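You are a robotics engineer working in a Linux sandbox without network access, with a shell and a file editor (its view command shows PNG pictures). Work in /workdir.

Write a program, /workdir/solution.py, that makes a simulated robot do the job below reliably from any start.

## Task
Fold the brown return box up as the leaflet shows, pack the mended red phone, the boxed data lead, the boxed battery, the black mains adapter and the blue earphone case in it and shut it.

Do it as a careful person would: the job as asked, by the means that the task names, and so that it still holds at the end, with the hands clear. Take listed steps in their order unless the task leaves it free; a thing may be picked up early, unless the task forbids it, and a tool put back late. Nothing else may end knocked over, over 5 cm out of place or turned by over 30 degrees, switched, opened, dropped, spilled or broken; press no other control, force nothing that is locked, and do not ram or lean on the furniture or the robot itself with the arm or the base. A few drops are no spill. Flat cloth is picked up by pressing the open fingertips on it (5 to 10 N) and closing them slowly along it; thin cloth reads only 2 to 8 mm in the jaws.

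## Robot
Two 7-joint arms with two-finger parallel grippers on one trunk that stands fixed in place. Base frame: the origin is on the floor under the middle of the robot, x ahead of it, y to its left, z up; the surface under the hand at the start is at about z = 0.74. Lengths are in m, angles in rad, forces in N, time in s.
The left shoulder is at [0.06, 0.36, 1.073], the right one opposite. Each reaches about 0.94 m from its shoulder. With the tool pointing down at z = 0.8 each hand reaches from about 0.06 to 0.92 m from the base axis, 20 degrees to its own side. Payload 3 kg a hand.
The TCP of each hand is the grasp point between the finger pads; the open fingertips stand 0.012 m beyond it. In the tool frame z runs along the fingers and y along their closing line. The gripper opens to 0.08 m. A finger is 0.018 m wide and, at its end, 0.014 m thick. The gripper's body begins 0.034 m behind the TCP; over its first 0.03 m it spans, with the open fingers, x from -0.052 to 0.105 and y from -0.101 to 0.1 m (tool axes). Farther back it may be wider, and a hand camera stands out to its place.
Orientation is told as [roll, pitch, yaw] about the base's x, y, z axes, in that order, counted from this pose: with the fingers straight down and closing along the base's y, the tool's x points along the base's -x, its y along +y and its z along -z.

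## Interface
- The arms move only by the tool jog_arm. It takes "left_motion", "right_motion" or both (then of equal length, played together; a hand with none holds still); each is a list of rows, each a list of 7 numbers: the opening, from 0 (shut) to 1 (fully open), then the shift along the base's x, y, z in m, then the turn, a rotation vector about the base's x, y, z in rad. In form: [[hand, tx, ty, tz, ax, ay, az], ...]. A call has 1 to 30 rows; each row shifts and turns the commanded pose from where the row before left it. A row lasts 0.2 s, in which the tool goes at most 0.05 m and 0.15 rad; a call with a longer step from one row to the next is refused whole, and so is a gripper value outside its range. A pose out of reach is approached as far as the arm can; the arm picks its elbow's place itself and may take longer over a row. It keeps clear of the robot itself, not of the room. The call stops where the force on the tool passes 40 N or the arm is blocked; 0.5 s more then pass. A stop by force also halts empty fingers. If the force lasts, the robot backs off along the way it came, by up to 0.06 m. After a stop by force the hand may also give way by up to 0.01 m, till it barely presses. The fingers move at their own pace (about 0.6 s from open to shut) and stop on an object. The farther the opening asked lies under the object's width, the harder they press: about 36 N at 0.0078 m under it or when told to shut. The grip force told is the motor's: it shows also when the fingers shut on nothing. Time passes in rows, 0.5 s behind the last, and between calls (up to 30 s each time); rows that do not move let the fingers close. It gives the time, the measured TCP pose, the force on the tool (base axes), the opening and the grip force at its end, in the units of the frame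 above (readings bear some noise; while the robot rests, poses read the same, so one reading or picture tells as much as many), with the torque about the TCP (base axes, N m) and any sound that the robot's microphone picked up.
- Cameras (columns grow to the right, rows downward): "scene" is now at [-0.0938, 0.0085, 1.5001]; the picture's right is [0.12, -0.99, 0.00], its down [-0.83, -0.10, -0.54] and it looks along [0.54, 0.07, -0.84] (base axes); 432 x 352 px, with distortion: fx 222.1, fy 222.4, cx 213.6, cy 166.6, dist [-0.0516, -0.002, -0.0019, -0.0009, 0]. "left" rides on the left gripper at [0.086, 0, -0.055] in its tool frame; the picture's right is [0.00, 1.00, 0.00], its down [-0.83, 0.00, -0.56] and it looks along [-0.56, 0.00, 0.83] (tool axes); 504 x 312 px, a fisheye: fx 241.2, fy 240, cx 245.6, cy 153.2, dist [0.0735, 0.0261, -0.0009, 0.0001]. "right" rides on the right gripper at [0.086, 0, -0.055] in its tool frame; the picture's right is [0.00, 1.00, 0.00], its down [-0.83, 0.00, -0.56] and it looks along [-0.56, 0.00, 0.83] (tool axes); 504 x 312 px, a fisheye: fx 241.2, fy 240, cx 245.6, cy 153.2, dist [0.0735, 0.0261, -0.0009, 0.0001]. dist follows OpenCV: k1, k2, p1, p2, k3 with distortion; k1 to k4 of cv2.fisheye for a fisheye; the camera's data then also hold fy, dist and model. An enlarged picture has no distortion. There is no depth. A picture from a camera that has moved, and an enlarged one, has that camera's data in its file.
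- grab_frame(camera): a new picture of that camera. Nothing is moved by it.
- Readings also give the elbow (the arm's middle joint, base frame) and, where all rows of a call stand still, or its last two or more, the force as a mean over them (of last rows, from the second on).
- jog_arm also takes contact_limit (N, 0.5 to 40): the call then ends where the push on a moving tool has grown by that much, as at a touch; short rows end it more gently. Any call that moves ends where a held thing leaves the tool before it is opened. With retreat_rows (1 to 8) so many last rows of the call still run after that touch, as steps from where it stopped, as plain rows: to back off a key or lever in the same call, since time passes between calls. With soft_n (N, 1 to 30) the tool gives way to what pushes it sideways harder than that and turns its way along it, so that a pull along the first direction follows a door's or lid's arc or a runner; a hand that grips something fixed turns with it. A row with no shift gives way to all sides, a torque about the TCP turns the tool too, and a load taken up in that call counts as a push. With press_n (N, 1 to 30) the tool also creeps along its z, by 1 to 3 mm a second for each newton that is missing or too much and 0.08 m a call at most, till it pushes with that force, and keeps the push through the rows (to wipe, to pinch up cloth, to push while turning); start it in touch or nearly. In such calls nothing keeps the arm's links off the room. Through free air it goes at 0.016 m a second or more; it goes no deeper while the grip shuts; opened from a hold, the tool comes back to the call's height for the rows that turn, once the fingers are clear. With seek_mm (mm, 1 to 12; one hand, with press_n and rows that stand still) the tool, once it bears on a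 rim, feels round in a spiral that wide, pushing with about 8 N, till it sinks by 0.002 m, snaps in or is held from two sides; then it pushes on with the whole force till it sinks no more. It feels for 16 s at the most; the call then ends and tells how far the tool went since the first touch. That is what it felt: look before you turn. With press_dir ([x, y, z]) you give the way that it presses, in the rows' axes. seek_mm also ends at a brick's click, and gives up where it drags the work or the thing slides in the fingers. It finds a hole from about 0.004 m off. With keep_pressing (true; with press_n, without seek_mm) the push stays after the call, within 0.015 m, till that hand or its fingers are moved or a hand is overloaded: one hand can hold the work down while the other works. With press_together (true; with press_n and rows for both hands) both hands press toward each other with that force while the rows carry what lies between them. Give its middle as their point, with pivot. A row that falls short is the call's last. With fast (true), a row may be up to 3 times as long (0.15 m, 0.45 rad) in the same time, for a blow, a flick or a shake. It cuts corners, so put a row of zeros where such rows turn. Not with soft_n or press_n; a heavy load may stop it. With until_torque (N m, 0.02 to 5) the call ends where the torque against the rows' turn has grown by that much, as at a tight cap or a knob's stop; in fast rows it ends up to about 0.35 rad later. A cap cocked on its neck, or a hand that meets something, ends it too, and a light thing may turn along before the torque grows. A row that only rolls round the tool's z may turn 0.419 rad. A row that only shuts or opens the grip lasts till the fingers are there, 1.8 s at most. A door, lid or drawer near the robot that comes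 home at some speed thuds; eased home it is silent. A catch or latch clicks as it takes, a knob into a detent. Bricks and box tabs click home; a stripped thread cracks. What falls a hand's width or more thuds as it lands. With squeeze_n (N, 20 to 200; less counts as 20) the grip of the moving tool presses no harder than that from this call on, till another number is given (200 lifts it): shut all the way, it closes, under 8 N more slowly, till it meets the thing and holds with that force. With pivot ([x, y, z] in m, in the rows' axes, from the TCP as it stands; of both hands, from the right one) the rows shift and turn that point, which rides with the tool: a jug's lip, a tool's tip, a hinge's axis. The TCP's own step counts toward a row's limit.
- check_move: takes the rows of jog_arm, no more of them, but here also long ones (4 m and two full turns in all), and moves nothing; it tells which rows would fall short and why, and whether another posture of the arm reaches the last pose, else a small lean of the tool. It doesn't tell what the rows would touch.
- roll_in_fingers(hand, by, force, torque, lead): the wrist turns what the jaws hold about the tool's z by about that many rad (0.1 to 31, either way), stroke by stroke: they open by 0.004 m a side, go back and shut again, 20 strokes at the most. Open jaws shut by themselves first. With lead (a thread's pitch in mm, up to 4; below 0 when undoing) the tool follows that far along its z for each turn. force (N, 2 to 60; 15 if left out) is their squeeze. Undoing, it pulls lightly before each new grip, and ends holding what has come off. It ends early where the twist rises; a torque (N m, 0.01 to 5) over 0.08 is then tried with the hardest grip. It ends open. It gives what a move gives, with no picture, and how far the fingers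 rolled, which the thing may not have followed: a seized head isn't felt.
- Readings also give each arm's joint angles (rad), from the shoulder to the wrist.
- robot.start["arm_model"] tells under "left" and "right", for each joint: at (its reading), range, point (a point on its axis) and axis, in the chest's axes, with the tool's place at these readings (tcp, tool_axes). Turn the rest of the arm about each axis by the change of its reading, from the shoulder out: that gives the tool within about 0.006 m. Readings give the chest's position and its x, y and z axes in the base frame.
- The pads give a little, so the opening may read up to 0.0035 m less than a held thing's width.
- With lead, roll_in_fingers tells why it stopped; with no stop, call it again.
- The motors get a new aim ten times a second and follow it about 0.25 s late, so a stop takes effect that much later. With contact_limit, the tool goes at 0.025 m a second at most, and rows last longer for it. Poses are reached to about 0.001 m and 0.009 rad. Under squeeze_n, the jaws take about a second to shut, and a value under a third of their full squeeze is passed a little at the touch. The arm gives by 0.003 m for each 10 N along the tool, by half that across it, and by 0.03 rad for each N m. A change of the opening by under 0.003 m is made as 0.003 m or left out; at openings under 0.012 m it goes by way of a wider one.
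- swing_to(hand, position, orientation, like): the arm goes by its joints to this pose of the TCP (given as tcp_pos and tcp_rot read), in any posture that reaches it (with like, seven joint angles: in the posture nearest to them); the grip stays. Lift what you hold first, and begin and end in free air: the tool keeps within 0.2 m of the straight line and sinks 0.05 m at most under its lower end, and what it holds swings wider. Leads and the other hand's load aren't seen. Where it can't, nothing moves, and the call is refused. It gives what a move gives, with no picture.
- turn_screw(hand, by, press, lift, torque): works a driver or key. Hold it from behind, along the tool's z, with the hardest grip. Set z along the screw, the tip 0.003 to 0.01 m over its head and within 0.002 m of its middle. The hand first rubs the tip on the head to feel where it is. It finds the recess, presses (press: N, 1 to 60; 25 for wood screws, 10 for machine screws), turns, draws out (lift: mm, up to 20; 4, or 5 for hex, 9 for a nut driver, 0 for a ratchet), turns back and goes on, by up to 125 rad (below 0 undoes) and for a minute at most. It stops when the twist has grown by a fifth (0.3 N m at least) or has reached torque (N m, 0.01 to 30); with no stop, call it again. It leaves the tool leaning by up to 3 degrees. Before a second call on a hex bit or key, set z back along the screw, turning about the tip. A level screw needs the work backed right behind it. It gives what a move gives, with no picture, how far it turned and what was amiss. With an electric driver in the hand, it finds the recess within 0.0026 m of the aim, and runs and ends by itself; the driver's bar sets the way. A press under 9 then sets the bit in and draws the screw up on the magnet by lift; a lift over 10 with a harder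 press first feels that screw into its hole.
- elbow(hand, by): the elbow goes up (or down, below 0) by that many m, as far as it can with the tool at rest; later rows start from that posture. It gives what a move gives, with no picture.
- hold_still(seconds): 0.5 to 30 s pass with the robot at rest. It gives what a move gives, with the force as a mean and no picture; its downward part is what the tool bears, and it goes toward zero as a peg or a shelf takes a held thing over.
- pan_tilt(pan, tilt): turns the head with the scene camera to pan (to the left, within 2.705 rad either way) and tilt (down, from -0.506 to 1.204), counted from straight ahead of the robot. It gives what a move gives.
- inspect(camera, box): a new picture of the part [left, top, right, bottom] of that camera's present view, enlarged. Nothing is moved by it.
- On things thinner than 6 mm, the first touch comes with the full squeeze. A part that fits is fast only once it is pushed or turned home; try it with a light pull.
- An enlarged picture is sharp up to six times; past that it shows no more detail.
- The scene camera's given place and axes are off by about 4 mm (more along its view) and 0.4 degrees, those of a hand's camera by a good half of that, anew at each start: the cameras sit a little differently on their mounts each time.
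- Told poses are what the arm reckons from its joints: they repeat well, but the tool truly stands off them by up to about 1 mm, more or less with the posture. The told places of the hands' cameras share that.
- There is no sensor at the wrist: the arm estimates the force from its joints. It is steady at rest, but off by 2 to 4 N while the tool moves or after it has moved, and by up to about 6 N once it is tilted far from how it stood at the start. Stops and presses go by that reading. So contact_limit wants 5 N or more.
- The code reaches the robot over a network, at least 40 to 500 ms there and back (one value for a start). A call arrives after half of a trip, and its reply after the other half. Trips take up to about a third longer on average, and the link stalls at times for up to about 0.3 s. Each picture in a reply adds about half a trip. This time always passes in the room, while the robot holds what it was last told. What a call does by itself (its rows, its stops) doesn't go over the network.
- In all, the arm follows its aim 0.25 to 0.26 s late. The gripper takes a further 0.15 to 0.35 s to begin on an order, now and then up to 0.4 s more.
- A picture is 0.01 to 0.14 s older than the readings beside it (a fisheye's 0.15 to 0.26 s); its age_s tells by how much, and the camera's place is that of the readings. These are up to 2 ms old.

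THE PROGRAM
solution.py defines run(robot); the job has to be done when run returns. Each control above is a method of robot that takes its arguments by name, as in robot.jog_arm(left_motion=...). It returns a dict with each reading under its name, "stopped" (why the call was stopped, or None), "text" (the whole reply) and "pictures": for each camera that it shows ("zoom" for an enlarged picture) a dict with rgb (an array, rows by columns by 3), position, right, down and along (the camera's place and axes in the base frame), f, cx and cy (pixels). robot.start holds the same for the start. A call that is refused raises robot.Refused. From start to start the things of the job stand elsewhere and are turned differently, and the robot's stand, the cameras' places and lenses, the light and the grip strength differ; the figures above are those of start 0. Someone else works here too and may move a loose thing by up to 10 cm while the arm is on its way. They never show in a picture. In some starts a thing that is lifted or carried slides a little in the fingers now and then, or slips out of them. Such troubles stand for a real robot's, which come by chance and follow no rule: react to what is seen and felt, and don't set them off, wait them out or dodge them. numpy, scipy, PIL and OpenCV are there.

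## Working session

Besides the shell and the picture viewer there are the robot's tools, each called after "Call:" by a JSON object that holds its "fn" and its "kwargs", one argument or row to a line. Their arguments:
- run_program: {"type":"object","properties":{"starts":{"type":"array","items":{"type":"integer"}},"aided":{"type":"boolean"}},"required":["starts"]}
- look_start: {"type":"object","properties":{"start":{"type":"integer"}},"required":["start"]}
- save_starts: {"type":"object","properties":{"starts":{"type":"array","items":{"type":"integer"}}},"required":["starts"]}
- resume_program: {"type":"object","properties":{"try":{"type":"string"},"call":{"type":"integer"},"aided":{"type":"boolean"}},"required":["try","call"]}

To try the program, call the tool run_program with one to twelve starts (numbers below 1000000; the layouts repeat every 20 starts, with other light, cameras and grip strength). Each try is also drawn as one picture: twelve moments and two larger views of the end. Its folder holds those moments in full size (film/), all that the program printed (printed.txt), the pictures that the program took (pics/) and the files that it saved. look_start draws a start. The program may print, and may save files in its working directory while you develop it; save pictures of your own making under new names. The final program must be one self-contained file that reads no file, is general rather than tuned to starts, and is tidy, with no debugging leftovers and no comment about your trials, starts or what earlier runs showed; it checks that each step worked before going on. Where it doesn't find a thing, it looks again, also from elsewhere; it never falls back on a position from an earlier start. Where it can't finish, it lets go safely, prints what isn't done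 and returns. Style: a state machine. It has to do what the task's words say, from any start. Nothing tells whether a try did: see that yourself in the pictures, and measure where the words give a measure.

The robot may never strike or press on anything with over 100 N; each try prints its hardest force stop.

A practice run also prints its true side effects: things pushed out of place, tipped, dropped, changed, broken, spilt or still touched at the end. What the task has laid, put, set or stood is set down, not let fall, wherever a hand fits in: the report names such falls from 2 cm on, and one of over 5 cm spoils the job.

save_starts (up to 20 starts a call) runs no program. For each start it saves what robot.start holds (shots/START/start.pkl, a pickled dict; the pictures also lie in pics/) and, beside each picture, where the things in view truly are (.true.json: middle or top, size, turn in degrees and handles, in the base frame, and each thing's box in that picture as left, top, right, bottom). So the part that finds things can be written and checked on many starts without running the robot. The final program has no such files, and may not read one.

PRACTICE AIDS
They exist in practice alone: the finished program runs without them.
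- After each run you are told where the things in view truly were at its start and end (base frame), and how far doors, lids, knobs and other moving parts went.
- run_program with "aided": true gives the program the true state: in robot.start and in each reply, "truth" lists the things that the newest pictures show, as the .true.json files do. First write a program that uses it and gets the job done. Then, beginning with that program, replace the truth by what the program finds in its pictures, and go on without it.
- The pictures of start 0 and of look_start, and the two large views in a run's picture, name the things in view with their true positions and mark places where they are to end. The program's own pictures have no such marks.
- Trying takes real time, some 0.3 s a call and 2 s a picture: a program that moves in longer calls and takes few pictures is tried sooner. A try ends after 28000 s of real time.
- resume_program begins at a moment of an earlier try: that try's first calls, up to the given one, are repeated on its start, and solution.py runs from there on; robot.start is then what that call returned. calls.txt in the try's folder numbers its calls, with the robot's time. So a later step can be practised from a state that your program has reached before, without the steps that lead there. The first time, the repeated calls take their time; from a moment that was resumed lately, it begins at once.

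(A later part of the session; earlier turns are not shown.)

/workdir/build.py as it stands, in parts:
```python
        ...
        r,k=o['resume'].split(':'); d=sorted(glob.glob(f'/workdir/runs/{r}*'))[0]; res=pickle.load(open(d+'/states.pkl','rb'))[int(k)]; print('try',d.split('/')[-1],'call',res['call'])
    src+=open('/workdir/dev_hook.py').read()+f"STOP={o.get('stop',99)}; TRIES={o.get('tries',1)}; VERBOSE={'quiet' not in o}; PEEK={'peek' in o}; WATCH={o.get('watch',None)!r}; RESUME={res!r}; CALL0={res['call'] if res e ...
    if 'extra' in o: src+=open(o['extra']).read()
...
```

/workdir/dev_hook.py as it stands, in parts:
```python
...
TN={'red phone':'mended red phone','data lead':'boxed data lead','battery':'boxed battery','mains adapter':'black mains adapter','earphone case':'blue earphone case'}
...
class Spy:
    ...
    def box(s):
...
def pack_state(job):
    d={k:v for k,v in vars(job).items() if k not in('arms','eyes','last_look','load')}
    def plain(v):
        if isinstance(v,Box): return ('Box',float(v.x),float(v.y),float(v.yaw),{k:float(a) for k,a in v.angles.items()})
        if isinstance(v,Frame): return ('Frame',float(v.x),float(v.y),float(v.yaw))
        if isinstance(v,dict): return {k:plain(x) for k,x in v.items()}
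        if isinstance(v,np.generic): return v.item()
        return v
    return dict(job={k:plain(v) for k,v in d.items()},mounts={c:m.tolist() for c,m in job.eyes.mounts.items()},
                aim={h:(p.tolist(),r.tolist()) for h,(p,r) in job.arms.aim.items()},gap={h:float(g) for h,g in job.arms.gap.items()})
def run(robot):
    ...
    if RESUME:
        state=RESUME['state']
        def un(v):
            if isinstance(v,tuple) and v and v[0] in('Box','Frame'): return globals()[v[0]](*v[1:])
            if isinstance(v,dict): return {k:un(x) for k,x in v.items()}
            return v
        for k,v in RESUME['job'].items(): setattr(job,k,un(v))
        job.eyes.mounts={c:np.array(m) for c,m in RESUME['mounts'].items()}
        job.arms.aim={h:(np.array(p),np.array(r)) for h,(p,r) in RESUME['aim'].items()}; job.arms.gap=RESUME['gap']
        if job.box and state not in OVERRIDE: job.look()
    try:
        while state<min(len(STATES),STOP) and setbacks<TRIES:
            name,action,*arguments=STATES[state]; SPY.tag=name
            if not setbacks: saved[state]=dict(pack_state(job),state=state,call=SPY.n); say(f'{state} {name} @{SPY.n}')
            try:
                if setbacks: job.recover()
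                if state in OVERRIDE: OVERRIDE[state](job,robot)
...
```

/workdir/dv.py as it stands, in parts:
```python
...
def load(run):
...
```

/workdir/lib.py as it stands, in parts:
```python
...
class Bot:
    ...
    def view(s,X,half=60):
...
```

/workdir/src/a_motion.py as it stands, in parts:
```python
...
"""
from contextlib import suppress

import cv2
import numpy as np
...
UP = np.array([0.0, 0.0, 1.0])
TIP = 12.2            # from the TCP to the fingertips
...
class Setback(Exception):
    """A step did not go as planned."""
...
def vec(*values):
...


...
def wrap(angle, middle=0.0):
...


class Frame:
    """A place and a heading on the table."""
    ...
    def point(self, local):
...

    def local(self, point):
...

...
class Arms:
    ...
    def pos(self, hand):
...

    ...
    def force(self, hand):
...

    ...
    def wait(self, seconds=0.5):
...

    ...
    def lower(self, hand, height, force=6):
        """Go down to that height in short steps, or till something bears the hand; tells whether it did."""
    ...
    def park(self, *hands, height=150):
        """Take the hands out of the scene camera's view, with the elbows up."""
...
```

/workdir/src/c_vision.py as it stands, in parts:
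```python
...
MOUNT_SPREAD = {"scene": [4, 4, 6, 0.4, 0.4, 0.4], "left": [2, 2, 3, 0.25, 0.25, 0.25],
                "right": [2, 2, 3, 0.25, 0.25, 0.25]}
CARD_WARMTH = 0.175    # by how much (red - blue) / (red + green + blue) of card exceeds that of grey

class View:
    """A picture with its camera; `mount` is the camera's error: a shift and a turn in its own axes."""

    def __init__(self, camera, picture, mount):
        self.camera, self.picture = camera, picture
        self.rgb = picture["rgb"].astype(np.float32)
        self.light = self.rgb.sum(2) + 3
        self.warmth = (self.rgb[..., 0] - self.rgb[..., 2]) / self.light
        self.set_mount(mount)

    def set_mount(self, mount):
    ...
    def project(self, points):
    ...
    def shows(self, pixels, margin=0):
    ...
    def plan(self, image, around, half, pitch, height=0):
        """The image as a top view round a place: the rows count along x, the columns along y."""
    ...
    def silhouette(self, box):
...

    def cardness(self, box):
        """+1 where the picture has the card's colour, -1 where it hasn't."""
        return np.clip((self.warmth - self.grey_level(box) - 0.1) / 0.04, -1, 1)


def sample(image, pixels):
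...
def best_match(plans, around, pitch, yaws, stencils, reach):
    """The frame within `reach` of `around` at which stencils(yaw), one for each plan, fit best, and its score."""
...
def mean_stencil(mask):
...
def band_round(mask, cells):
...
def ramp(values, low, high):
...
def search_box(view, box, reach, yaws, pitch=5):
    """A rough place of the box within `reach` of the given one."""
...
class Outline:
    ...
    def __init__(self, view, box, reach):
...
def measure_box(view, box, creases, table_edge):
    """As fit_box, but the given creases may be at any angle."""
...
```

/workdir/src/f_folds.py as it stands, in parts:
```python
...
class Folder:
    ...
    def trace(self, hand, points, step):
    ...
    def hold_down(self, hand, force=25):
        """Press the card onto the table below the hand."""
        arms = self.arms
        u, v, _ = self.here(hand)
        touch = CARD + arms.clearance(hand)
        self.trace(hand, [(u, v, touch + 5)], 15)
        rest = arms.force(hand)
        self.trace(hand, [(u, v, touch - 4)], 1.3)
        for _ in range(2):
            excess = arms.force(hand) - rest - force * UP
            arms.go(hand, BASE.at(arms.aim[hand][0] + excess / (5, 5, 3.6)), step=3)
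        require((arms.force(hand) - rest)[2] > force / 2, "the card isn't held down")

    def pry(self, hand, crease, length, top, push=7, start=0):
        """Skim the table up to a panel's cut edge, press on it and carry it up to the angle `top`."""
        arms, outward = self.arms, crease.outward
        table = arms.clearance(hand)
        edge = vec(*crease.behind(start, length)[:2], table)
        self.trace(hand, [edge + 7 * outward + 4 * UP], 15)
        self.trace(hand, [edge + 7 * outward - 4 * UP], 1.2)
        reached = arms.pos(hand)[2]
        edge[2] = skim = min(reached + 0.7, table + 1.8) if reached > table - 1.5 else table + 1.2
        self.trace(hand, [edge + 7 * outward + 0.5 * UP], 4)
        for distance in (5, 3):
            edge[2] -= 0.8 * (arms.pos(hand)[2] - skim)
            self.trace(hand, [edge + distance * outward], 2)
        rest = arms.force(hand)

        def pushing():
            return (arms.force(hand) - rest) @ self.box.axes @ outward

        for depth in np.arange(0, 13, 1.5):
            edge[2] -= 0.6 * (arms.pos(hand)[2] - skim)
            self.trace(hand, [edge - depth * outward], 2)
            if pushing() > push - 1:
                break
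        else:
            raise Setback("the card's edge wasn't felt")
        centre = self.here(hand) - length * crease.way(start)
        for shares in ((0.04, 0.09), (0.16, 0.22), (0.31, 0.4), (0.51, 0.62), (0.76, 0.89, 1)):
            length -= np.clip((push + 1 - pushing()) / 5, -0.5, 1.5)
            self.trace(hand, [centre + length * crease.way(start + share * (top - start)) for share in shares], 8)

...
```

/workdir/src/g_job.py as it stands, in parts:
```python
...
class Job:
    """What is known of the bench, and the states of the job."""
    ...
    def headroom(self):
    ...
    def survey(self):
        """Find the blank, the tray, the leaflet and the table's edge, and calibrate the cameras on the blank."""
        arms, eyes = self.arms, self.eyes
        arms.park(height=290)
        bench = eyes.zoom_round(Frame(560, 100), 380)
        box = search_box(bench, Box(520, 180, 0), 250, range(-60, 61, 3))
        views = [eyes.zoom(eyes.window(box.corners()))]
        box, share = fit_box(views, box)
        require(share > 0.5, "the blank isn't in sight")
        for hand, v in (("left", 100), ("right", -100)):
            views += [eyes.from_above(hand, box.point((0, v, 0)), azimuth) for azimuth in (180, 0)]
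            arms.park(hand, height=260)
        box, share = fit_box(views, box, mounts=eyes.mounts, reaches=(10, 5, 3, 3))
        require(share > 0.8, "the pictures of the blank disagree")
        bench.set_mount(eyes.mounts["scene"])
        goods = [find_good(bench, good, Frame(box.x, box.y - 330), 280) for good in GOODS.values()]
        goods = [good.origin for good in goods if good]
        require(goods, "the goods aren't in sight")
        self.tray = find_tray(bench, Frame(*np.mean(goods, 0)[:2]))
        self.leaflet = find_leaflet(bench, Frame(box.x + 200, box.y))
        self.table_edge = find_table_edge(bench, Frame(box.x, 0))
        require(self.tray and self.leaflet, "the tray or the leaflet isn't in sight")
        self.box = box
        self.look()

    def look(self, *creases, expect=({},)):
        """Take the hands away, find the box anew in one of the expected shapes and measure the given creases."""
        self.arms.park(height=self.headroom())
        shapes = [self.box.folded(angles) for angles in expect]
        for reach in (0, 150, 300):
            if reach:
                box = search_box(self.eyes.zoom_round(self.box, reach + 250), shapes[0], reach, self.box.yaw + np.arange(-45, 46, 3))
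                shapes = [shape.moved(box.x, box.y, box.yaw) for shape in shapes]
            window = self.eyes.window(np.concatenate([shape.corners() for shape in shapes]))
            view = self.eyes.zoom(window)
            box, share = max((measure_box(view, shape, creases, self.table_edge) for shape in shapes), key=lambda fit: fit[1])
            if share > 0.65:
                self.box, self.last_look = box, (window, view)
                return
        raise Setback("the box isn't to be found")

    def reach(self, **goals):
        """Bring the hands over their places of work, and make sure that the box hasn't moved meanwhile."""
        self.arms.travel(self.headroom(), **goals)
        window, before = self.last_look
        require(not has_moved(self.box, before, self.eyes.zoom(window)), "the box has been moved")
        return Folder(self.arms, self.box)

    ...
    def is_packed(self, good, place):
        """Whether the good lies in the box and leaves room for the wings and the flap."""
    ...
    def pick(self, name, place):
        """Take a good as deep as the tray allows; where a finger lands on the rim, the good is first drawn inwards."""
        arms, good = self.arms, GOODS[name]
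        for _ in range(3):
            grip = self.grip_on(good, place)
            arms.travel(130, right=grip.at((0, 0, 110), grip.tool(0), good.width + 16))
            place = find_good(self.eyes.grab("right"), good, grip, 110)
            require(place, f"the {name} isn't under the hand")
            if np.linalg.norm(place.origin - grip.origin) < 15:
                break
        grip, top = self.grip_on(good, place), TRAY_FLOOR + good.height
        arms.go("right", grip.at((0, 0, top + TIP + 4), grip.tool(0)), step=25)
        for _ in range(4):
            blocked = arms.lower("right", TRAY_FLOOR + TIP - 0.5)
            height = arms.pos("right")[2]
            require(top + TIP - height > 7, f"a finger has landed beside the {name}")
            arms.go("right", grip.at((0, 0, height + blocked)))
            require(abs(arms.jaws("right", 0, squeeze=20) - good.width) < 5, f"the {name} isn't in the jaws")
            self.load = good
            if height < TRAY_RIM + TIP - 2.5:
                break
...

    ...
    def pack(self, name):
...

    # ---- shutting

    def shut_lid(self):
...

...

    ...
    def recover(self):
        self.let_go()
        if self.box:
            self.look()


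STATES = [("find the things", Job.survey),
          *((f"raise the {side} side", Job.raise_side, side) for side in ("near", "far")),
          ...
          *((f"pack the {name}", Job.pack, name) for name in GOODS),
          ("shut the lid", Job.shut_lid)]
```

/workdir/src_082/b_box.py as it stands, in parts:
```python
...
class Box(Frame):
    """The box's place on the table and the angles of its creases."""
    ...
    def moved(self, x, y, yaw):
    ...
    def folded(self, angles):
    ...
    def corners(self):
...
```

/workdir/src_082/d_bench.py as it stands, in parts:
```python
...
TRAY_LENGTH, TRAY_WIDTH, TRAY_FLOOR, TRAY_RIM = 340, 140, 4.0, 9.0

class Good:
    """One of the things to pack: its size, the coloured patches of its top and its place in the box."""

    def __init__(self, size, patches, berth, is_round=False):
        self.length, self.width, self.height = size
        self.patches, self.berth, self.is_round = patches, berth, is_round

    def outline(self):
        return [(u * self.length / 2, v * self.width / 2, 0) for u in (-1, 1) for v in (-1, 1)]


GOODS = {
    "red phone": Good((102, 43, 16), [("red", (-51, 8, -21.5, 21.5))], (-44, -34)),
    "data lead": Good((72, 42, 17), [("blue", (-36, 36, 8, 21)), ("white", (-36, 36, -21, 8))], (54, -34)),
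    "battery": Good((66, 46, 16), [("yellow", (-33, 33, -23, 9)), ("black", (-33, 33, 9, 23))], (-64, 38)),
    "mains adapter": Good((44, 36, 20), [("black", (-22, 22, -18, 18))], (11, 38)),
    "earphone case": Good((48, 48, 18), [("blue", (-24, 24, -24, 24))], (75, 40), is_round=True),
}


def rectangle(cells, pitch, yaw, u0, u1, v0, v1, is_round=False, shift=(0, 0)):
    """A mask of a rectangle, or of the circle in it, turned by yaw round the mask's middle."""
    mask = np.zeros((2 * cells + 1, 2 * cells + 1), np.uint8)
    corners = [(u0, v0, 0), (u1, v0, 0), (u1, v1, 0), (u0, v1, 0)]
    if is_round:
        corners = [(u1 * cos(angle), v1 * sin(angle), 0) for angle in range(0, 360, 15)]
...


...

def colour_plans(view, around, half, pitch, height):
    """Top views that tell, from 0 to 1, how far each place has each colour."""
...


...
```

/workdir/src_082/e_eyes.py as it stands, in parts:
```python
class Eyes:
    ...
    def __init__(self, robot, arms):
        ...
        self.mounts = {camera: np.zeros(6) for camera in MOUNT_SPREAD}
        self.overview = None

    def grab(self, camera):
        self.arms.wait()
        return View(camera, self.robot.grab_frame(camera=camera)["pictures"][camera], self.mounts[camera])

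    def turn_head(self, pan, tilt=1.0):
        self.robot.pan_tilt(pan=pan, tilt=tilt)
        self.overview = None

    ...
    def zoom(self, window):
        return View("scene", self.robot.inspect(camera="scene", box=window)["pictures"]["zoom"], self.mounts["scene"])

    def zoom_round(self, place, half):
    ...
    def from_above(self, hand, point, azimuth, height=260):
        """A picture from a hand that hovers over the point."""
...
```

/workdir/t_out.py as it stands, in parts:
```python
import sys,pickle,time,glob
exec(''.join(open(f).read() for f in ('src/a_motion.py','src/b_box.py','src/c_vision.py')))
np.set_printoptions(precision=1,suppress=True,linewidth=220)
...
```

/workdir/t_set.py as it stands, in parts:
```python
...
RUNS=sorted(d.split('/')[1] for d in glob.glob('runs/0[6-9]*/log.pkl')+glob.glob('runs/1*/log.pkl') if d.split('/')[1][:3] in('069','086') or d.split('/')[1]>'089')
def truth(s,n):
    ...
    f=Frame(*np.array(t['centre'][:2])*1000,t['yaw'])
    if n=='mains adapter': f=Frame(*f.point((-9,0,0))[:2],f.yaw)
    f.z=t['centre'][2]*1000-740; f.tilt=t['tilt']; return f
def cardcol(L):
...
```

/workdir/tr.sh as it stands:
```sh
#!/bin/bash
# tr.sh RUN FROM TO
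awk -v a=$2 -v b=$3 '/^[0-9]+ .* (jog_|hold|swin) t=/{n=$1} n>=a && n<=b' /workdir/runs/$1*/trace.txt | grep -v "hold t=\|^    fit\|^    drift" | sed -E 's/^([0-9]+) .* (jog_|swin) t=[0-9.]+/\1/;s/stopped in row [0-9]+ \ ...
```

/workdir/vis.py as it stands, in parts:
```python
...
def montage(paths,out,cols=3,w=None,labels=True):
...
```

```bash
cd /workdir; sed -i 's/(-9,0,0)/(-8,0,0)/' t_set.py; ./py <<'E'
from t_set import *
import collections
S=collections.defaultdict(list)
for r in RUNS:
    L=load(r); cc=cardcol(L)
    for s in L.values():
        if not s.tag.startswith('pack') or s.view.camera=='left': continue
        v=s.view; c=np.mean(cc[v.camera],0); gain=np.array([1.22,1,0.74])/(c/c[1])
        rgb=(v.rgb*gain).astype(np.float32)
        def med(pts):
            px=v.project(pts); ok=v.shows(px,3)&((px[:,1]<0.66*len(rgb))|(v.camera=='scene'))
            if ok.mean()<0.9: return None
            x=np.median(sample(rgb,px[ok]),0); return np.r_[x/x.sum(),x.max()/c[1]]
        for n,g in GOODS.items():
            if TN[n] not in s.fresh: continue
            t=truth(s,n); inbox=np.abs(s.box.local(t.origin)[:2]).max()<100
            if inbox and v.camera=='scene': continue
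            for col,(u0,u1,v0,v1) in g.patches:
                U,V=np.meshgrid(np.linspace(u0,u1,12)[2:-2],np.linspace(v0,v1,12)[2:-2])
                x=med(t.point(np.c_[U.ravel(),V.ravel(),np.full(U.size,t.z+g.height/2)]))
                if x is not None: S[n,col,v.camera,'box' if inbox else 'tray'].append(x)
        if v.camera=='right' and np.abs(s.box.local(v.eye)[:2]).max()<170 and v.eye[2]<200:
            for uv in ((0,75),(-90,80),(90,80),(0,-70)):
                x=med(s.box.point([(uv[0]+a,uv[1]+b,3) for a in(-3,3) for b in(-3,3)]))
                if x is not None: S['card'].append(x)
np.set_printoptions(precision=2)
for k in sorted(S,key=str):
    a=np.array(S[k]); f=np.c_[a[:,0]-a[:,1],a[:,1]-a[:,2],a[:,3]]
    print(k,len(a),'r-g',np.percentile(f[:,0],[3,50,97]),'g-b',np.percentile(f[:,1],[3,50,97]),'val',np.percentile(f[:,2],[3,50,97]))
E
```

```text
('battery', 'black', 'right', 'box') 12 r-g [0.   0.04 0.06] g-b [0.01 0.06 0.14] val [0.27 0.4  0.64]
('battery', 'black', 'right', 'tray') 43 r-g [0.02 0.06 0.1 ] g-b [0.02 0.09 0.18] val [0.27 0.44 0.69]
('battery', 'black', 'scene', 'tray') 29 r-g [0.03 0.06 0.1 ] g-b [0.04 0.11 0.18] val [0.36 0.61 0.67]
('battery', 'yellow', 'right', 'box') 12 r-g [0.06 0.08 0.1 ] g-b [0.2  0.23 0.26] val [0.68 1.05 1.52]
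('battery', 'yellow', 'right', 'tray') 42 r-g [0.07 0.09 0.1 ] g-b [0.26 0.27 0.29] val [0.95 1.29 1.6 ]
('battery', 'yellow', 'scene', 'tray') 29 r-g [0.06 0.08 0.09] g-b [0.27 0.28 0.29] val [1.09 1.58 1.75]
('data lead', 'blue', 'right', 'box') 28 r-g [-0.21 -0.17 -0.11] g-b [-0.16 -0.12 -0.05] val [0.75 0.9  1.17]
('data lead', 'blue', 'right', 'tray') 27 r-g [-0.23 -0.17 -0.12] g-b [-0.17 -0.13 -0.09] val [0.65 0.93 1.19]
('data lead', 'blue', 'scene', 'tray') 19 r-g [-0.22 -0.13 -0.1 ] g-b [-0.16 -0.12 -0.08] val [0.82 1.06 1.24]
('data lead', 'white', 'right', 'box') 28 r-g [-0.01 -0.    0.01] g-b [-0.01  0.    0.02] val [1.13 1.28 1.71]
('data lead', 'white', 'right', 'tray') 27 r-g [-0.02 -0.01  0.  ] g-b [-0.02 -0.    0.01] val [0.91 1.36 1.7 ]
('data lead', 'white', 'scene', 'tray') 19 r-g [-0.02 -0.01  0.  ] g-b [-0.02  0.    0.01] val [1.13 1.58 1.81]
('earphone case', 'blue', 'right', 'box') 8 r-g [-0.14 -0.12 -0.11] g-b [-0.23 -0.22 -0.18] val [0.66 0.96 1.05]
('earphone case', 'blue', 'right', 'tray') 37 r-g [-0.16 -0.14 -0.12] g-b [-0.25 -0.2  -0.18] val [0.74 1.07 1.44]
('earphone case', 'blue', 'scene', 'tray') 52 r-g [-0.15 -0.15 -0.14] g-b [-0.23 -0.2  -0.18] val [0.94 1.38 1.46]
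('mains adapter', 'black', 'right', 'box') 17 r-g [-0.02 -0.01  0.  ] g-b [-0.04 -0.02 -0.  ] val [0.2  0.26 0.39]
('mains adapter', 'black', 'right', 'tray') 48 r-g [-0.03 -0.    0.02] g-b [-0.04 -0.    0.02] val [0.18 0.32 0.59]
('mains adapter', 'black', 'scene', 'tray') 42 r-g [-0.02 -0.01 -0.  ] g-b [-0.04 -0.02 -0.01] val [0.26 0.34 0.39]
('red phone', 'red', 'right', 'box') 23 r-g [0.31 0.38 0.46] g-b [-0.05 -0.03 -0.02] val [0.51 0.79 1.05]
('red phone', 'red', 'right', 'tray') 9 r-g [0.28 0.39 0.43] g-b [-0.05 -0.04 -0.02] val [0.75 0.89 1.01]
('red phone', 'red', 'scene', 'tray') 9 r-g [0.4  0.43 0.47] g-b [-0.06 -0.04 -0.04] val [0.83 1.09 1.19]
card 129 r-g [0.06 0.09 0.21] g-b [0.06 0.09 0.13] val [0.19 0.52 1.13]
```

```bash
cd /workdir; python3 - <<'E'
p='src/c_vision.py'; s=open(p).read()
s=s.replace('''CARD_WARMTH = 0.175 ''','''CARD_COLOUR = vec(1.22, 1, 0.74)
CARD_WARMTH = 0.175 ''')
s=s.replace('''    def __init__(self, camera, picture, mount):
        self.camera, self.picture = camera, picture
        self.rgb = picture["rgb"].astype(np.float32)
''','''    def __init__(self, camera, picture, mount, balance=1):
        self.camera, self.picture = camera, picture
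        self.rgb = (picture["rgb"] * balance).astype(np.float32)
''')
s=s.replace('''    def cardness(self, box):''','''    def white_balance(self, box):
        """The gains that take the colour cast out of the picture, told from the card."""
        card = np.median(self.picture["rgb"][self.silhouette(box) > 0], 0)
        return CARD_COLOUR * card[1] / card

    def cardness(self, box):''')
open(p,'w').write(s)

p='src/d_bench.py'; s=open(p).read()
i=s.index('def colour_plans')
s=s[:i]+'''def edge_field(image):
    """The edges of an image, as two planes whose product with another's is high where they run alike, and their strength."""
    image = cv2.GaussianBlur(image.astype(np.float32), (0, 0), 0.8)
    a, b = (np.atleast_3d(cv2.Sobel(image, cv2.CV_32F, *order, scale=1 / 8)) for order in ((1, 0), (0, 1)))
    return (a * a - b * b).sum(2), (2 * a * b).sum(2), (a * a + b * b).sum(2)


def feature_plans(view, around, half, pitch, height):
    """Top views of the edges and, from 0 to 1, of how far each place has each colour."""
    usable = np.ones(view.light.shape, np.float32)
    if view.camera != "scene":
        usable[int(0.68 * len(usable)):] = 0      # the fingers are there
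    usable = cv2.erode(view.plan(usable, around, half, pitch, height), np.ones((3, 3))) > 0.99
    rgb = view.plan(view.rgb, around, half, pitch, height)
    rgb[~usable] = np.median(rgb[usable], 0) if usable.any() else 0
    red, green, blue = np.moveaxis(rgb, -1, 0) / (rgb.sum(2) + 15)
    value = np.minimum(rgb.max(2), 255)
    shade = value / (cv2.medianBlur(value.astype(np.uint8), 2 * int(60 / pitch) + 1) + 1.0)
    plain = ramp(np.ptp([red, green, blue], axis=0), 0.13, 0.07)
    plans = {"red": ramp(red - green, 0.15, 0.27) * ramp(green - blue, 0.06, 0.02),
             "yellow": ramp(green - blue, 0.14, 0.2) * ramp(red - green, 0.18, 0.13),
             "blue": ramp(blue - red, 0.1, 0.2) * ramp(blue - green, 0, 0.04),
             "white": ramp(shade, 1.1, 1.45) * plain,
             "dark": ramp(shade, 0.9, 0.6)}
    plans["black"] = plans["dark"] * plain
    plans["bold"] = np.maximum.reduce([plans["red"], plans["yellow"], plans["blue"]])
    straight, slanted, strength = edge_field(np.log(rgb + 20))
    plans.update(straight=straight / (strength + 0.008), slanted=slanted / (strength + 0.008))
    return {name: plan * usable for name, plan in plans.items()}


def find_good(view, good, around, reach):
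    """The frame of a good within `reach` of a place, with u along its length, or None."""
    features = [colour for colour, _ in good.patches] + ["bold", "straight", "slanted"]
    whole = (-good.length / 2, good.length / 2, -good.width / 2, good.width / 2, good.is_round)
    yaws = [0] if good.is_round else range(0, 360, 6)
    for pitch in (2, 1):
        cells = int((good.length / 2 + 40) / pitch)
        foot = (view.eye[:2] - around.origin[:2]) * good.height / view.eye[2]

        def stencils(yaw):
            outline = np.maximum.reduce([rectangle(cells, pitch, yaw, *whole, shift=foot * k) for k in (0, 0.5, 1)])
            band = mean_stencil(band_round(outline, 7 // pitch))
            patches = [mean_stencil(rectangle(cells, pitch, yaw, *span, good.is_round)) for _, span in good.patches]
            *edges, strength = edge_field(outline)
            return [(patch - band) / len(patches) for patch in patches] + [-band] + [edge / strength.sum() for edge in edges]

        plans = feature_plans(view, around, reach + cells * pitch, pitch, TRAY_FLOOR + good.height)
        around, score = best_match([plans[name] for name in features], around, pitch, yaws, stencils, reach)
        yaws, reach = [0] if good.is_round else around.yaw + np.arange(-8, 9), 14
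    around.score = score
    return around if score > 0.0 else None
'''
s=s.replace('("black", (-33, 33, 9, 23))','("dark", (-33, 33, 9, 23))')
open(p,'w').write(s)
E
cat > t_g2.py <<'E'
from t_set import *
from multiprocessing import Pool
def job(r):
    cv2.setNumThreads(1)
    L=load(r); cc=cardcol(L); out=[]
    for s in L.values():
        if not s.tag.startswith('pack') or s.view.camera=='left': continue
        c=np.mean(cc[s.view.camera],0); v=View(s.view.camera,s.view.picture,s.mounts[s.view.camera],CARD_COLOUR*c[1]/c)
        for n,g in GOODS.items():
            t=truth(s,n)
            if t is None or (v.camera=='right' and n not in s.tag and TN[n] not in s.fresh): continue
            inbox=np.abs(s.box.local(t.origin)[:2]).max()<100
            px=v.project(t.point(g.outline())+UP*20)
            vis=v.shows(px,2).all() and (v.camera=='scene' or px[:,1].max()<0.68*312)
            tray=Frame(*np.array(s.T['grey goods tray']['centre'][:2])*1000)
            if v.camera=='scene':
                if inbox and np.linalg.norm(v.project(tray.origin)-(v.picture['rgb'].shape[1]/2,v.picture['rgb'].shape[0]/2))>80: continue
                f=find_good(v,g,tray,170); kind='absent' if inbox else 'scene'
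                if not inbox and not vis: continue
            else:
                if not vis: continue
                f=find_good(v,g,Frame(t.x+7,t.y-9),60 if inbox else 110); kind='box' if inbox else 'hand'
            e=f.origin-t.origin if f else vec(999,999,0)
            out.append((kind,n,r,s.n,e[0],e[1],0 if g.is_round or not f else wrap(2*(f.yaw-t.yaw))/2,f.score if f else 0,n in s.tag))
    return out
if __name__=='__main__':
    t0=time.time()
    with Pool(8) as p: R=sum(p.map(job,[r for r in RUNS if len(sys.argv)<2 or any(a in r for a in sys.argv[1:])]),[])
    pickle.dump(R,open('v/R.pkl','wb')); np.set_printoptions(precision=2)
    for kind in ('scene','hand','box','absent'):
        for n in GOODS:
            a=np.array([x[4:8] for x in R if x[:2]==(kind,n)])
            if len(a)==0: continue
            d=np.hypot(a[:,0],a[:,1])
            if kind=='absent': print(kind,n,len(a),'score',np.sort(a[:,3])[-6:])
            else: print(kind,n,len(a),'err',np.percentile(d,[50,90,100]).round(1),'yaw',np.percentile(abs(a[:,2]),[50,90,100]),'score',np.percentile(a[:,3],[0,10,50]))
    for x in R:
        if x[0]!='absent' and (np.hypot(x[4],x[5])>6 or abs(x[6])>5): print(*x[:4],np.array(x[4:8]),x[8])
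    print(time.time()-t0)
E
nproc; python3 t_g2.py
```

```text
2
scene red phone 9 err [2.  3.3 3.6] yaw [1. 1. 1.] score [1.43 1.43 1.51]
scene data lead 19 err [2.2 2.9 3.2] yaw [0. 1. 1.] score [1.21 1.28 1.35]
scene battery 29 err [2.  2.4 3.2] yaw [0. 1. 1.] score [1.35 1.36 1.47]
scene mains adapter 42 err [2.2 3.6 5. ] yaw [0.5 1.  3. ] score [1.09 1.13 1.24]
scene earphone case 52 err [1.4 4.1 4.5] yaw [0. 0. 0.] score [1.34 1.34 1.37]
hand red phone 9 err [1. 2. 2.] yaw [0. 0. 0.] score [1.26 1.4  1.48]
hand data lead 27 err [1.4 2.5 4. ] yaw [0. 1. 1.] score [1.1  1.23 1.41]
hand battery 37 err [2.  3.  4.1] yaw [0. 1. 1.] score [1.14 1.19 1.25]
hand mains adapter 40 err [ 2.8  5.1 13.2] yaw [ 1.   3.1 90. ] score [0.66 0.89 1.03]
hand earphone case 22 err [1.  2.2 2.8] yaw [0. 0. 0.] score [1.26 1.38 1.46]
box red phone 21 err [1.4 3.2 4.1] yaw [1. 1. 2.] score [1.23 1.27 1.35]
box data lead 28 err [1.4 3.2 6.1] yaw [0.5 1.  1. ] score [1.19 1.24 1.34]
box battery 12 err [1.  1.9 2.2] yaw [1. 1. 1.] score [0.95 0.96 1.03]
box mains adapter 15 err [3.  4.8 5. ] yaw [1.  3.6 5. ] score [1.01 1.08 1.15]
box earphone case 8 err [1.8 3.  3.2] yaw [0. 0. 0.] score [1.4  1.43 1.48]
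absent red phone 43 score [1.14 1.14 1.15 1.15 1.15 1.15]
absent data lead 33 score [1.52 1.52 1.58 1.59 1.59 1.6 ]
absent battery 23 score [0.76 0.79 0.8  0.82 0.83 0.86]
absent mains adapter 10 score [0.72 0.78 0.83 0.84 0.85 0.85]
box data lead 069_start12 475 [6.   1.   0.   1.48] True
hand mains adapter 086_start4 457 [-2.   -7.   -1.    1.14] False
hand mains adapter 086_start5 493 [ 2.   13.    3.    0.77] True
hand mains adapter 086_start7 495 [  4.   5. -90.   1.] True
hand mains adapter 086_start7 531 [  4.   5. -90.   1.] True
box data lead 086_start9 455 [ 6.   -1.    0.    1.46] True
225.27124571800232
```

```bash
cd /workdir; ./py <<'E'
from t_set import *
R=pickle.load(open('v/R.pkl','rb'))
for n in GOODS: print(n,[ (round(x[7],2),x[2][-7:],x[3]) for x in sorted(R,key=lambda x:-x[7]) if x[0]=='absent' and x[1]==n and np.hypot(x[4],x[5])>12][:5])
ims=[]
for r,n in (('086_start7',495),('086_start7',491),('086_start5',493),('086_start4',457)):
    L=load(r); cc=cardcol(L); s=L[n]; c=np.mean(cc['right'],0); v=View('right',s.view.picture,s.mounts['right'],CARD_COLOUR*c[1]/c)
    t=truth(s,'mains adapter'); P=feature_plans(v,t,100,1,24); k=slice(40,161)
    g=lambda a:np.repeat(np.clip(a*255,0,255).astype(np.uint8)[k,k,None],3,2)
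    ims+=[cv2.resize(x,None,fx=2,fy=2) for x in (np.clip(v.plan(v.rgb,t,100,1,24)*1.5,0,255).astype(np.uint8)[k,k],g(P['black']),g(P['straight']/2+.5),g(P['white']))]
montage(ims,'v/m.png',4)
E
```

```text
red phone [(np.float32(1.07), '_start4', 453), (np.float32(1.06), '_start4', 485), (np.float32(1.02), 'start12', 544), (np.float32(1.02), 'start12', 477), (np.float32(1.02), 'start12', 510)]
data lead []
battery [(np.float32(0.86), '_start6', 530), (np.float32(0.83), '_start6', 497), (np.float32(0.82), '_start6', 491), (np.float32(0.8), '_start5', 524), (np.float32(0.79), '_start5', 489)]
mains adapter [(np.float32(0.85), 'start18', 511), (np.float32(0.85), '_start3', 539), (np.float32(0.84), '_start9', 549), (np.float32(0.83), '_start9', 543), (np.float32(0.78), '_start5', 524)]
earphone case []
```

View /workdir/v/m.png

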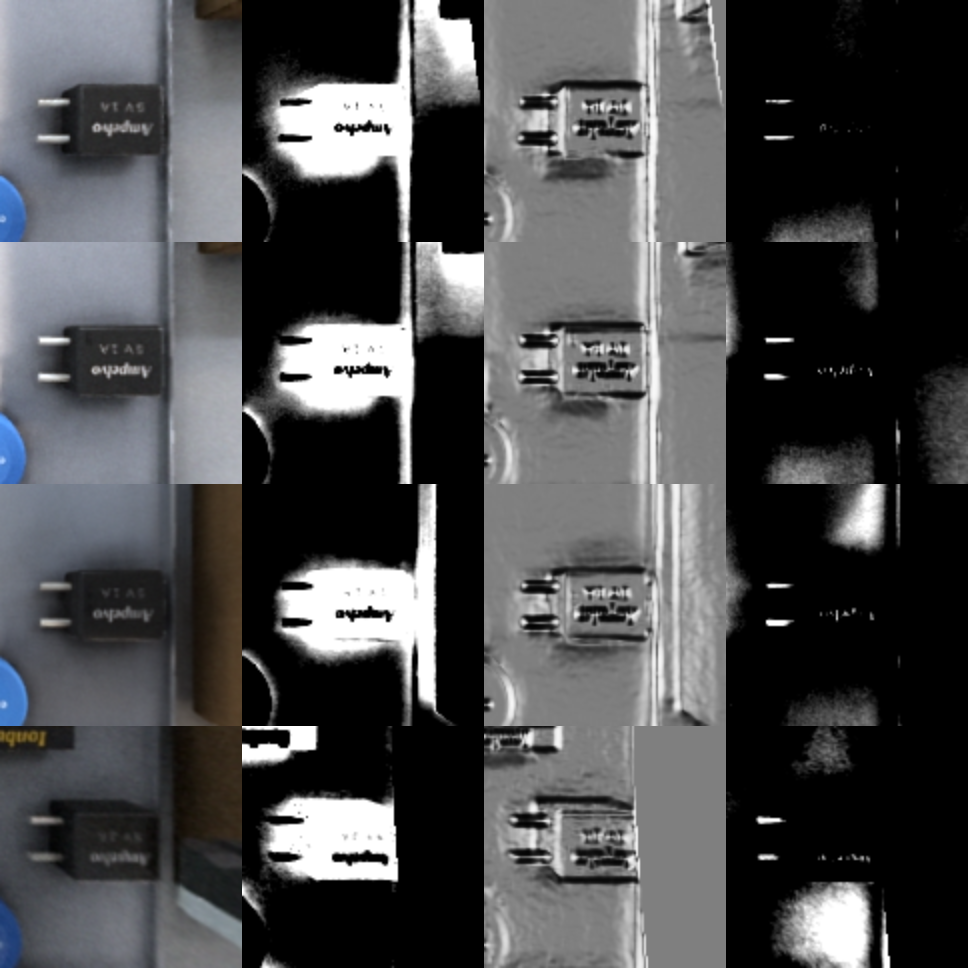

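```bash
cd /workdir; python3 - <<'E'
p='src/d_bench.py'; s=open(p).read()
i=s.index('class Good:'); j=s.index('def rectangle')
s=s[:i]+'''class Good:
    """One of the things to pack: its size, its place in the box and its patches of colour.

    A patch is a colour, its weight in a match, its depth as a share of the height, and rectangles u0, u1, v0, v1.
    """

    def __init__(self, size, berth, *patches, is_round=False):
        self.length, self.width, self.height = size
        self.patches, self.berth, self.is_round = patches, berth, is_round

    def outline(self):
        return [(u * self.length / 2, v * self.width / 2, 0) for u in (-1, 1) for v in (-1, 1)]


GOODS = {
    "red phone": Good((102, 43, 16), (-44, -34), ("red", 1, 0, (-51, 8, -21.5, 21.5))),
    "data lead": Good((72, 42, 17), (54, -34), ("blue", 0.7, 0, (-36, 36, 8, 21)), ("white", 0.4, 0, (-36, 36, -21, 8))),
    "battery": Good((66, 46, 16), (-64, 38), ("yellow", 1, 0, (-33, 33, -23, 9)), ("dark", 0.3, 0, (-33, 33, 9, 23))),
    "mains adapter": Good((44, 36, 20), (11, 38), ("black", 0.8, 0, (-22, 22, -18, 18)),
                          ("glint", 0.7, 0.4, (25, 37, 8.5, 10.5), (25, 37, -10.5, -8.5))),
    "earphone case": Good((48, 48, 18), (75, 40), ("blue", 1, 0, (-24, 24, -24, 24)), is_round=True),
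}


'''+s[j:]
s=s.replace('''             "dark": ramp(shade, 0.9, 0.6)}
''','''             "dark": ramp(shade, 0.95, 0.35),
             "glint": ramp(cv2.morphologyEx(np.log(value + 10), cv2.MORPH_TOPHAT, np.ones((9 // pitch,) * 2)), 0.15, 0.6) * plain}
''')
s=s.replace('''[colour for colour, _ in good.patches] + [''','''[colour for colour, *_ in good.patches] + [''')
s=s.replace('''            patches = [mean_stencil(rectangle(cells, pitch, yaw, *span, good.is_round)) for _, span in good.patches]
            *edges, strength = edge_field(outline)
            return [(patch - band) / len(patches) for patch in patches] + [-band] + [edge / strength.sum() for edge in edges]
''','''            patches = [weight * (mean_stencil(sum(rectangle(cells, pitch, yaw, *span, good.is_round, foot * depth)
                                                  for span in spans)) - band) for _, weight, depth, *spans in good.patches]
            *edges, strength = edge_field(outline)
            return patches + [-band] + [edge / strength.sum() for edge in edges]
''')
open(p,'w').write(s)
s=open('t_g2.py').read()
s=s.replace("Pool(8)","Pool(2)").replace("if kind=='absent': print(kind,n,len(a),'score',np.sort(a[:,3])[-6:])","if kind=='absent': print(kind,n,len(a),'score',np.sort(a[d>25,3])[-6:])")
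open('t_g2.py','w').write(s)
E
python3 t_g2.py
```

```text
scene red phone 9 err [2.  3.3 3.6] yaw [1. 1. 1.] score [1.43 1.43 1.51]
scene data lead 19 err [2.2 2.9 3.2] yaw [0.  0.2 1. ] score [1.25 1.32 1.4 ]
scene battery 29 err [2.  2.4 3.2] yaw [1. 1. 1.] score [1.78 1.78 1.83]
scene mains adapter 42 err [2.  3.6 4.9] yaw [1. 1. 1.] score [1.48 1.53 1.63]
scene earphone case 52 err [1.4 4.1 4.5] yaw [0. 0. 0.] score [1.34 1.34 1.37]
hand red phone 9 err [1. 2. 2.] yaw [0. 0. 0.] score [1.26 1.4  1.48]
hand data lead 27 err [1.4 2.5 4. ] yaw [0. 1. 1.] score [1.2  1.31 1.49]
hand battery 37 err [1.4 2.9 4. ] yaw [0. 1. 1.] score [1.56 1.59 1.64]
hand mains adapter 40 err [2.2 3.2 6.3] yaw [1. 3. 4.] score [0.99 1.15 1.35]
hand earphone case 22 err [1.  2.2 2.8] yaw [0. 0. 0.] score [1.26 1.38 1.46]
box red phone 21 err [1.4 3.2 4.1] yaw [1. 1. 2.] score [1.23 1.27 1.35]
box data lead 28 err [1.7 2.8 6.1] yaw [0. 1. 1.] score [1.23 1.29 1.39]
box battery 12 err [1.  1.9 2.2] yaw [0. 1. 1.] score [1.39 1.42 1.48]
box mains adapter 15 err [3.6 5.2 7. ] yaw [1.  2.2 3. ] score [1.01 1.11 1.27]
box earphone case 8 err [1.8 3.  3.2] yaw [0. 0. 0.] score [1.4  1.43 1.48]
absent red phone 43 score [1.02 1.02 1.02]
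absent data lead 33 score []
absent battery 23 score [0.48 0.5  0.51 0.56 0.58 0.59]
absent mains adapter 10 score [0.57 0.57 0.61 0.65 0.72 0.72]
box data lead 069_start12 475 [6.   1.   0.   1.53] True
box mains adapter 069_start12 583 [7.   0.   0.   1.27] False
hand mains adapter 086_start4 457 [-2.   -6.    2.    1.29] False
box data lead 086_start9 455 [ 6.   -1.    0.    1.51] True
247.49839615821838
```

```bash
cd /workdir; python3 - <<'E'
p='src/d_bench.py'; s=open(p).read()
s=s.replace('''    around.score = score
    return around if score > 0.0 else None''','''    return around if score > 0.85 else None''')
open(p,'w').write(s)
p='src/e_eyes.py'; s=open(p).read()
s=s.replace('''        self.overview = None

    def grab(self, camera):
        self.arms.wait()
        return View(camera, self.robot.grab_frame(camera=camera)["pictures"][camera], self.mounts[camera])
''','''        self.balances = dict.fromkeys(MOUNT_SPREAD, 1)
        self.overview = None

    def view(self, camera, picture):
        return View(camera, picture, self.mounts[camera], self.balances[camera])

    def grab(self, camera):
        self.arms.wait()
        return self.view(camera, self.robot.grab_frame(camera=camera)["pictures"][camera])
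''')
s=s.replace('''View("scene", self.robot.inspect(camera="scene", box=window)["pictures"]["zoom"], self.mounts["scene"])''','''self.view("scene", self.robot.inspect(camera="scene", box=window)["pictures"]["zoom"])''')
open(p,'w').write(s)
p='src/g_job.py'; s=open(p).read()
s=s.replace('''        bench.set_mount(eyes.mounts["scene"])
''','''        eyes.balances.update({view.camera: view.white_balance(box) for view in views})
        bench = eyes.zoom_round(Frame(560, 100), 380)
''')
s=s.replace('''        bench = eyes.zoom_round(Frame(560, 100), 380)
        box = search_box(bench, Box(520, 180, 0), 250, range(-60, 61, 3))''','''        box = search_box(eyes.zoom_round(Frame(560, 100), 380), Box(520, 180, 0), 250, range(-60, 61, 3))''')
open(p,'w').write(s)
E
./tr.sh 086_start3 287 340 120; grep -h "look@" runs/086_start3/trace.txt | sed -n 12,17p
```

```text
288 r[1.3 -87.9 139.9] F[-1.1 -0.7 1.5] w40.1
289 r[-0.1 -87.9 120.1] F[-1.2 -1. 0.5] w40.1
291 r[-0. -88.1 50.4] F[0.7 -0.1 2.1] w40.1
292 r[-0.3 -87.1 50.7] F[1.1 -0. 1.7] w9.5
294 r[-0.1 -87.4 50.2] F[1. -2. 0.1] w9.5
295 r[-0.3 -87.3 50.2] F[1.4 -1.9 0.2] w39.4
296 l[-94.2 467.1 269.9] F[0.7 -1.5 -0.9] w0.0 r[-65.3 -532.4 270.3] F[1.7 1.7 1.2] w39.4
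  look@297 (514,92,0.1) err -0.8 -1.2 -0.1 q=0.95
298 l[27.6 310.6 140.1] F[-0.9 -1.1 -0.3] w0.0 r[-180.5 235.5 140.] F[-1.3 -0.6 -0.4] w0.0
299 l[27.8 312.1 100.] F[0.2 -2.6 0.6] w0.0 r[-180.8 235. 100.4] F[-0.1 -1.3 0.8] w0.0
301 l[28.4 312.8 23.6] F[-0.2 -1. 0.6] w0.0
302 l[28.3 312.9 17.5] F[-3.3 -0.5 8.2] w0.0
303 l[28.2 312.9 17.1] F[-5.4 -1. 19.1] w0.0
304 l[28.2 312.9 17.] F[-4.6 -1.1 23.1] w0.0
305 r[-182. 234.6 18.] F[0.8 -1.7 0.6] w0.0
306 r[-181.7 234.7 10.3] F[-0.1 -1.7 0.4] w0.0
307 r[-181.5 234.6 16.2] F[-0.2 -1.5 0.3] w0.0
308 r[-180.3 234.1 13.8] F[-2.5 -0.1 1.2] w0.0
309 r[-180.2 234.2 13.9] F[-6.5 -3. 0.8] w0.0
310 r[-180.2 234.2 13.9] F[-11.2 -1.5 1.1] w0.0
311 r[-180.1 234.2 13.9] F[-13.1 -2.1 1.5] w0.0
312 r[-180.1 234.2 14.] F[-13.9 -2.1 -4.5] w0.0
313 r[-172.2 234.4 24.4] F[0.6 0.5 0.2] w0.0
314 r[-168.8 234.2 32.1] F[0.7 -0.3 -1.4] w0.0
315 r[-163.4 234.4 40.2] F[0.7 -0.9 -0.4] w0.0
316 r[-153.1 234.8 51.3] F[1.6 0.3 -0.1] w0.0
317 r[-177.4 234.3 51.2] F[1.3 -1.2 0.1] w0.0
318 r[-79.1 217. 30.3] F[-1.4 0.7 2.] w0.0
319 r[-77.7 217.3 24.5] F[0.6 -0.8 2.] w0.0
321 r[-134.9 217.8 107.1] F[-0.2 -0.6 0.3] w0.0
322 l[-93.9 469.3 269.8] F[1.2 -2.1 -0.3] w0.0 r[-65.9 -530.9 270.1] F[0.6 -1.4 0.3] w0.0
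  look@323 (514,92,0.2) err -0.9 -1.1 -0.2 q=0.94 lw=0/0
!! 9 crease the near wing @323: the near wing doesn't stand
324 l[-92.9 468.4 269.9] F[0.7 -2. -0.6] w0.0 r[-65.6 -530.9 269.9] F[0.7 -1.8 -0.2] w0.0
  look@325 (514,92,0.2) err -0.9 -1.1 -0.2 q=0.95
326 l[26.7 311.1 139.9] F[0.7 -1.4 0.9] w0.0 r[-180.5 233.9 139.1] F[2. -1.5 0.1] w0.0
327 l[28.7 312.8 100.6] F[0.1 -1.1 0.9] w0.0 r[-179.7 234.8 100.7] F[1.4 -0.2 0.9] w0.0
329 l[28.9 312.2 24.2] F[-0.5 -0.2 -0.1] w0.0
330 l[28.9 312.8 17.6] F[-3. -0.8 8.2] w0.0
331 l[28.9 312.8 17.1] F[-5.6 -1.1 19.3] w0.0
332 l[28.9 312.8 17.1] F[-4.2 0.8 21.6] w0.0
333 r[-180.4 234.9 18.2] F[1.3 0.3 1.2] w0.0
334 r[-180.4 234.4 10.5] F[1.2 -0.6 0.2] w0.0
335 r[-180.6 234.8 15.9] F[1.3 -2.1 0.6] w0.0
336 r[-178.4 234.4 14.3] F[1.2 -2.7 1.2] w0.0
337 r[-176.6 234.4 14.5] F[0.7 -2.3 1.2] w0.0
338 r[-173.9 235.4 14.2] F[0.8 -0.5 2.2] w0.0
339 r[-173.7 235.3 14.2] F[-1.7 -0.8 2.] w0.0
340 r[-173.5 235.3 14.1] F[-3.4 -1.6 2.1] w0.0
  look@287 (479,90,0.5) err -0.4 -1.8 0.0 q=0.87 rw=89/91
  look@297 (514,92,0.1) err -0.8 -1.2 -0.1 q=0.95
  look@323 (514,92,0.2) err -0.9 -1.1 -0.2 q=0.94 lw=0/0
  look@325 (514,92,0.2) err -0.9 -1.1 -0.2 q=0.95
  look@353 (516,92,0.6) err -0.8 -1.3 -0.1 q=0.92 lw=90/93
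  look@381 (515,91,0.8) err -0.5 -0.6 0.2 q=0.94 f=63/66
```

```bash
cd /workdir; python3 - <<'E'
p='src/f_folds.py'; s=open(p).read()
old=s[s.index('        reached = arms.pos(hand)[2]\n'):s.index('        rest = arms.force(hand)\n\n        def pushing')]
new='''        overhangs = arms.pos(hand)[2] < table - 1.5
        skim = table + 1.2 if overhangs else min(arms.pos(hand)[2] + 0.7, table + 1.8)
        for skim in skim + vec(0, 0.4, 0.8):
            edge[2] = skim
            self.trace(hand, [edge + 7 * outward + 0.5 * UP], 4)
            for distance in (5, 3):
                edge[2] -= 0.8 * (arms.pos(hand)[2] - skim)
                self.trace(hand, [edge + distance * outward], 2)
            caught_on_table = overhangs and (self.box.local(arms.pos(hand)) - edge) @ outward > 5
            if not caught_on_table:
                break
'''
open(p,'w').write(s.replace(old,new))

p='src/g_job.py'; s=open(p).read()
old=s[s.index('    def look(self, *creases'):s.index('    def reach(self')]
new='''    def rough_places(self, box):
        """Where to look for the box: at its last place, then where wider pictures or a hand's camera show it."""
        yield box
        yaws = box.yaw + np.arange(-45, 46, 3)
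        for reach in (150, 300):
            yield search_box(self.eyes.zoom_round(box, reach + 250), box, reach, yaws)
        view = self.eyes.from_above("left", box.origin, 180, 320)
        self.arms.park("left", height=320)
        yield search_box(view, box, 200, yaws)

    def look(self, *creases, expect=({},)):
        """Take the hands away, find the box anew in one of the expected shapes and measure the given creases."""
        self.arms.park(height=self.headroom())
        for place in self.rough_places(self.box.folded(expect[0])):
            shapes = [self.box.folded(angles).moved(place.x, place.y, place.yaw) for angles in expect]
            window = self.eyes.window(np.concatenate([shape.corners() for shape in shapes]))
            view = self.eyes.zoom(window)
            box, share = max((measure_box(view, shape, creases, self.table_edge) for shape in shapes), key=lambda fit: fit[1])
            if share > 0.65:
                self.box, self.last_look = box, (window, view)
                return
        raise Setback("the box isn't to be found")

'''
s=s.replace(old,new)
s=s.replace('''arms.lower("right", TRAY_FLOOR + TIP - 0.5)''','''arms.lower("right", TRAY_FLOOR + TIP + 1)''')
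s=s.replace('''    # ---- shutting
''','''    def check_contents(self):
        """Look into the box and pack whatever isn't lying there."""
        view = self.eyes.from_above("right", self.box.origin, 270)
        for name, good in GOODS.items():
            place = find_good(view, good, self.box, 110)
            if not (place and self.is_packed(good, place)):
                self.pack(name)

    # ---- shutting
''')
s=s.replace('''        if self.box:
            self.look()
''','''        if self.box:
            self.look()
        else:
            self.eyes.turn_head()
''')
s=s.replace('''          ("shut the lid", Job.shut_lid)]''','''          ("check the contents", Job.check_contents),
          ("shut the lid", Job.shut_lid)]''')
open(p,'w').write(s)

p='src/e_eyes.py'; s=open(p).read()
s=s.replace('''    def turn_head(self, pan, tilt=1.0):
        self.robot.pan_tilt(pan=pan, tilt=tilt)
''','''    def turn_head(self):
        self.robot.pan_tilt(pan=next(self.pans), tilt=1.0)
''')
s=s.replace('''        self.overview = None

    def view(''','''        self.pans = cycle((0.15, 0.45, -0.15))
        self.overview = None

    def view(''')
open(p,'w').write(s)
p='src/a_motion.py'; s=open(p).read()
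s=s.replace('from contextlib import suppress\n','from contextlib import suppress\nfrom itertools import cycle\n')
open(p,'w').write(s)

p='dev_hook.py'; s=open(p).read()
s=s.replace("mounts={c:m.tolist() for c,m in job.eyes.mounts.items()},","mounts={c:m.tolist() for c,m in job.eyes.mounts.items()},bal={c:(np.ones(3)*m).tolist() for c,m in job.eyes.balances.items()},")
s=s.replace("        job.arms.aim={h:(np.array(p)","        job.eyes.balances.update({c:np.array(m) for c,m in RESUME.get('bal',{}).items()})\n        job.arms.aim={h:(np.array(p)")
open(p,'w').write(s)
E
./build.py dev tries=4 quiet peek
```

```text
(no output)
```

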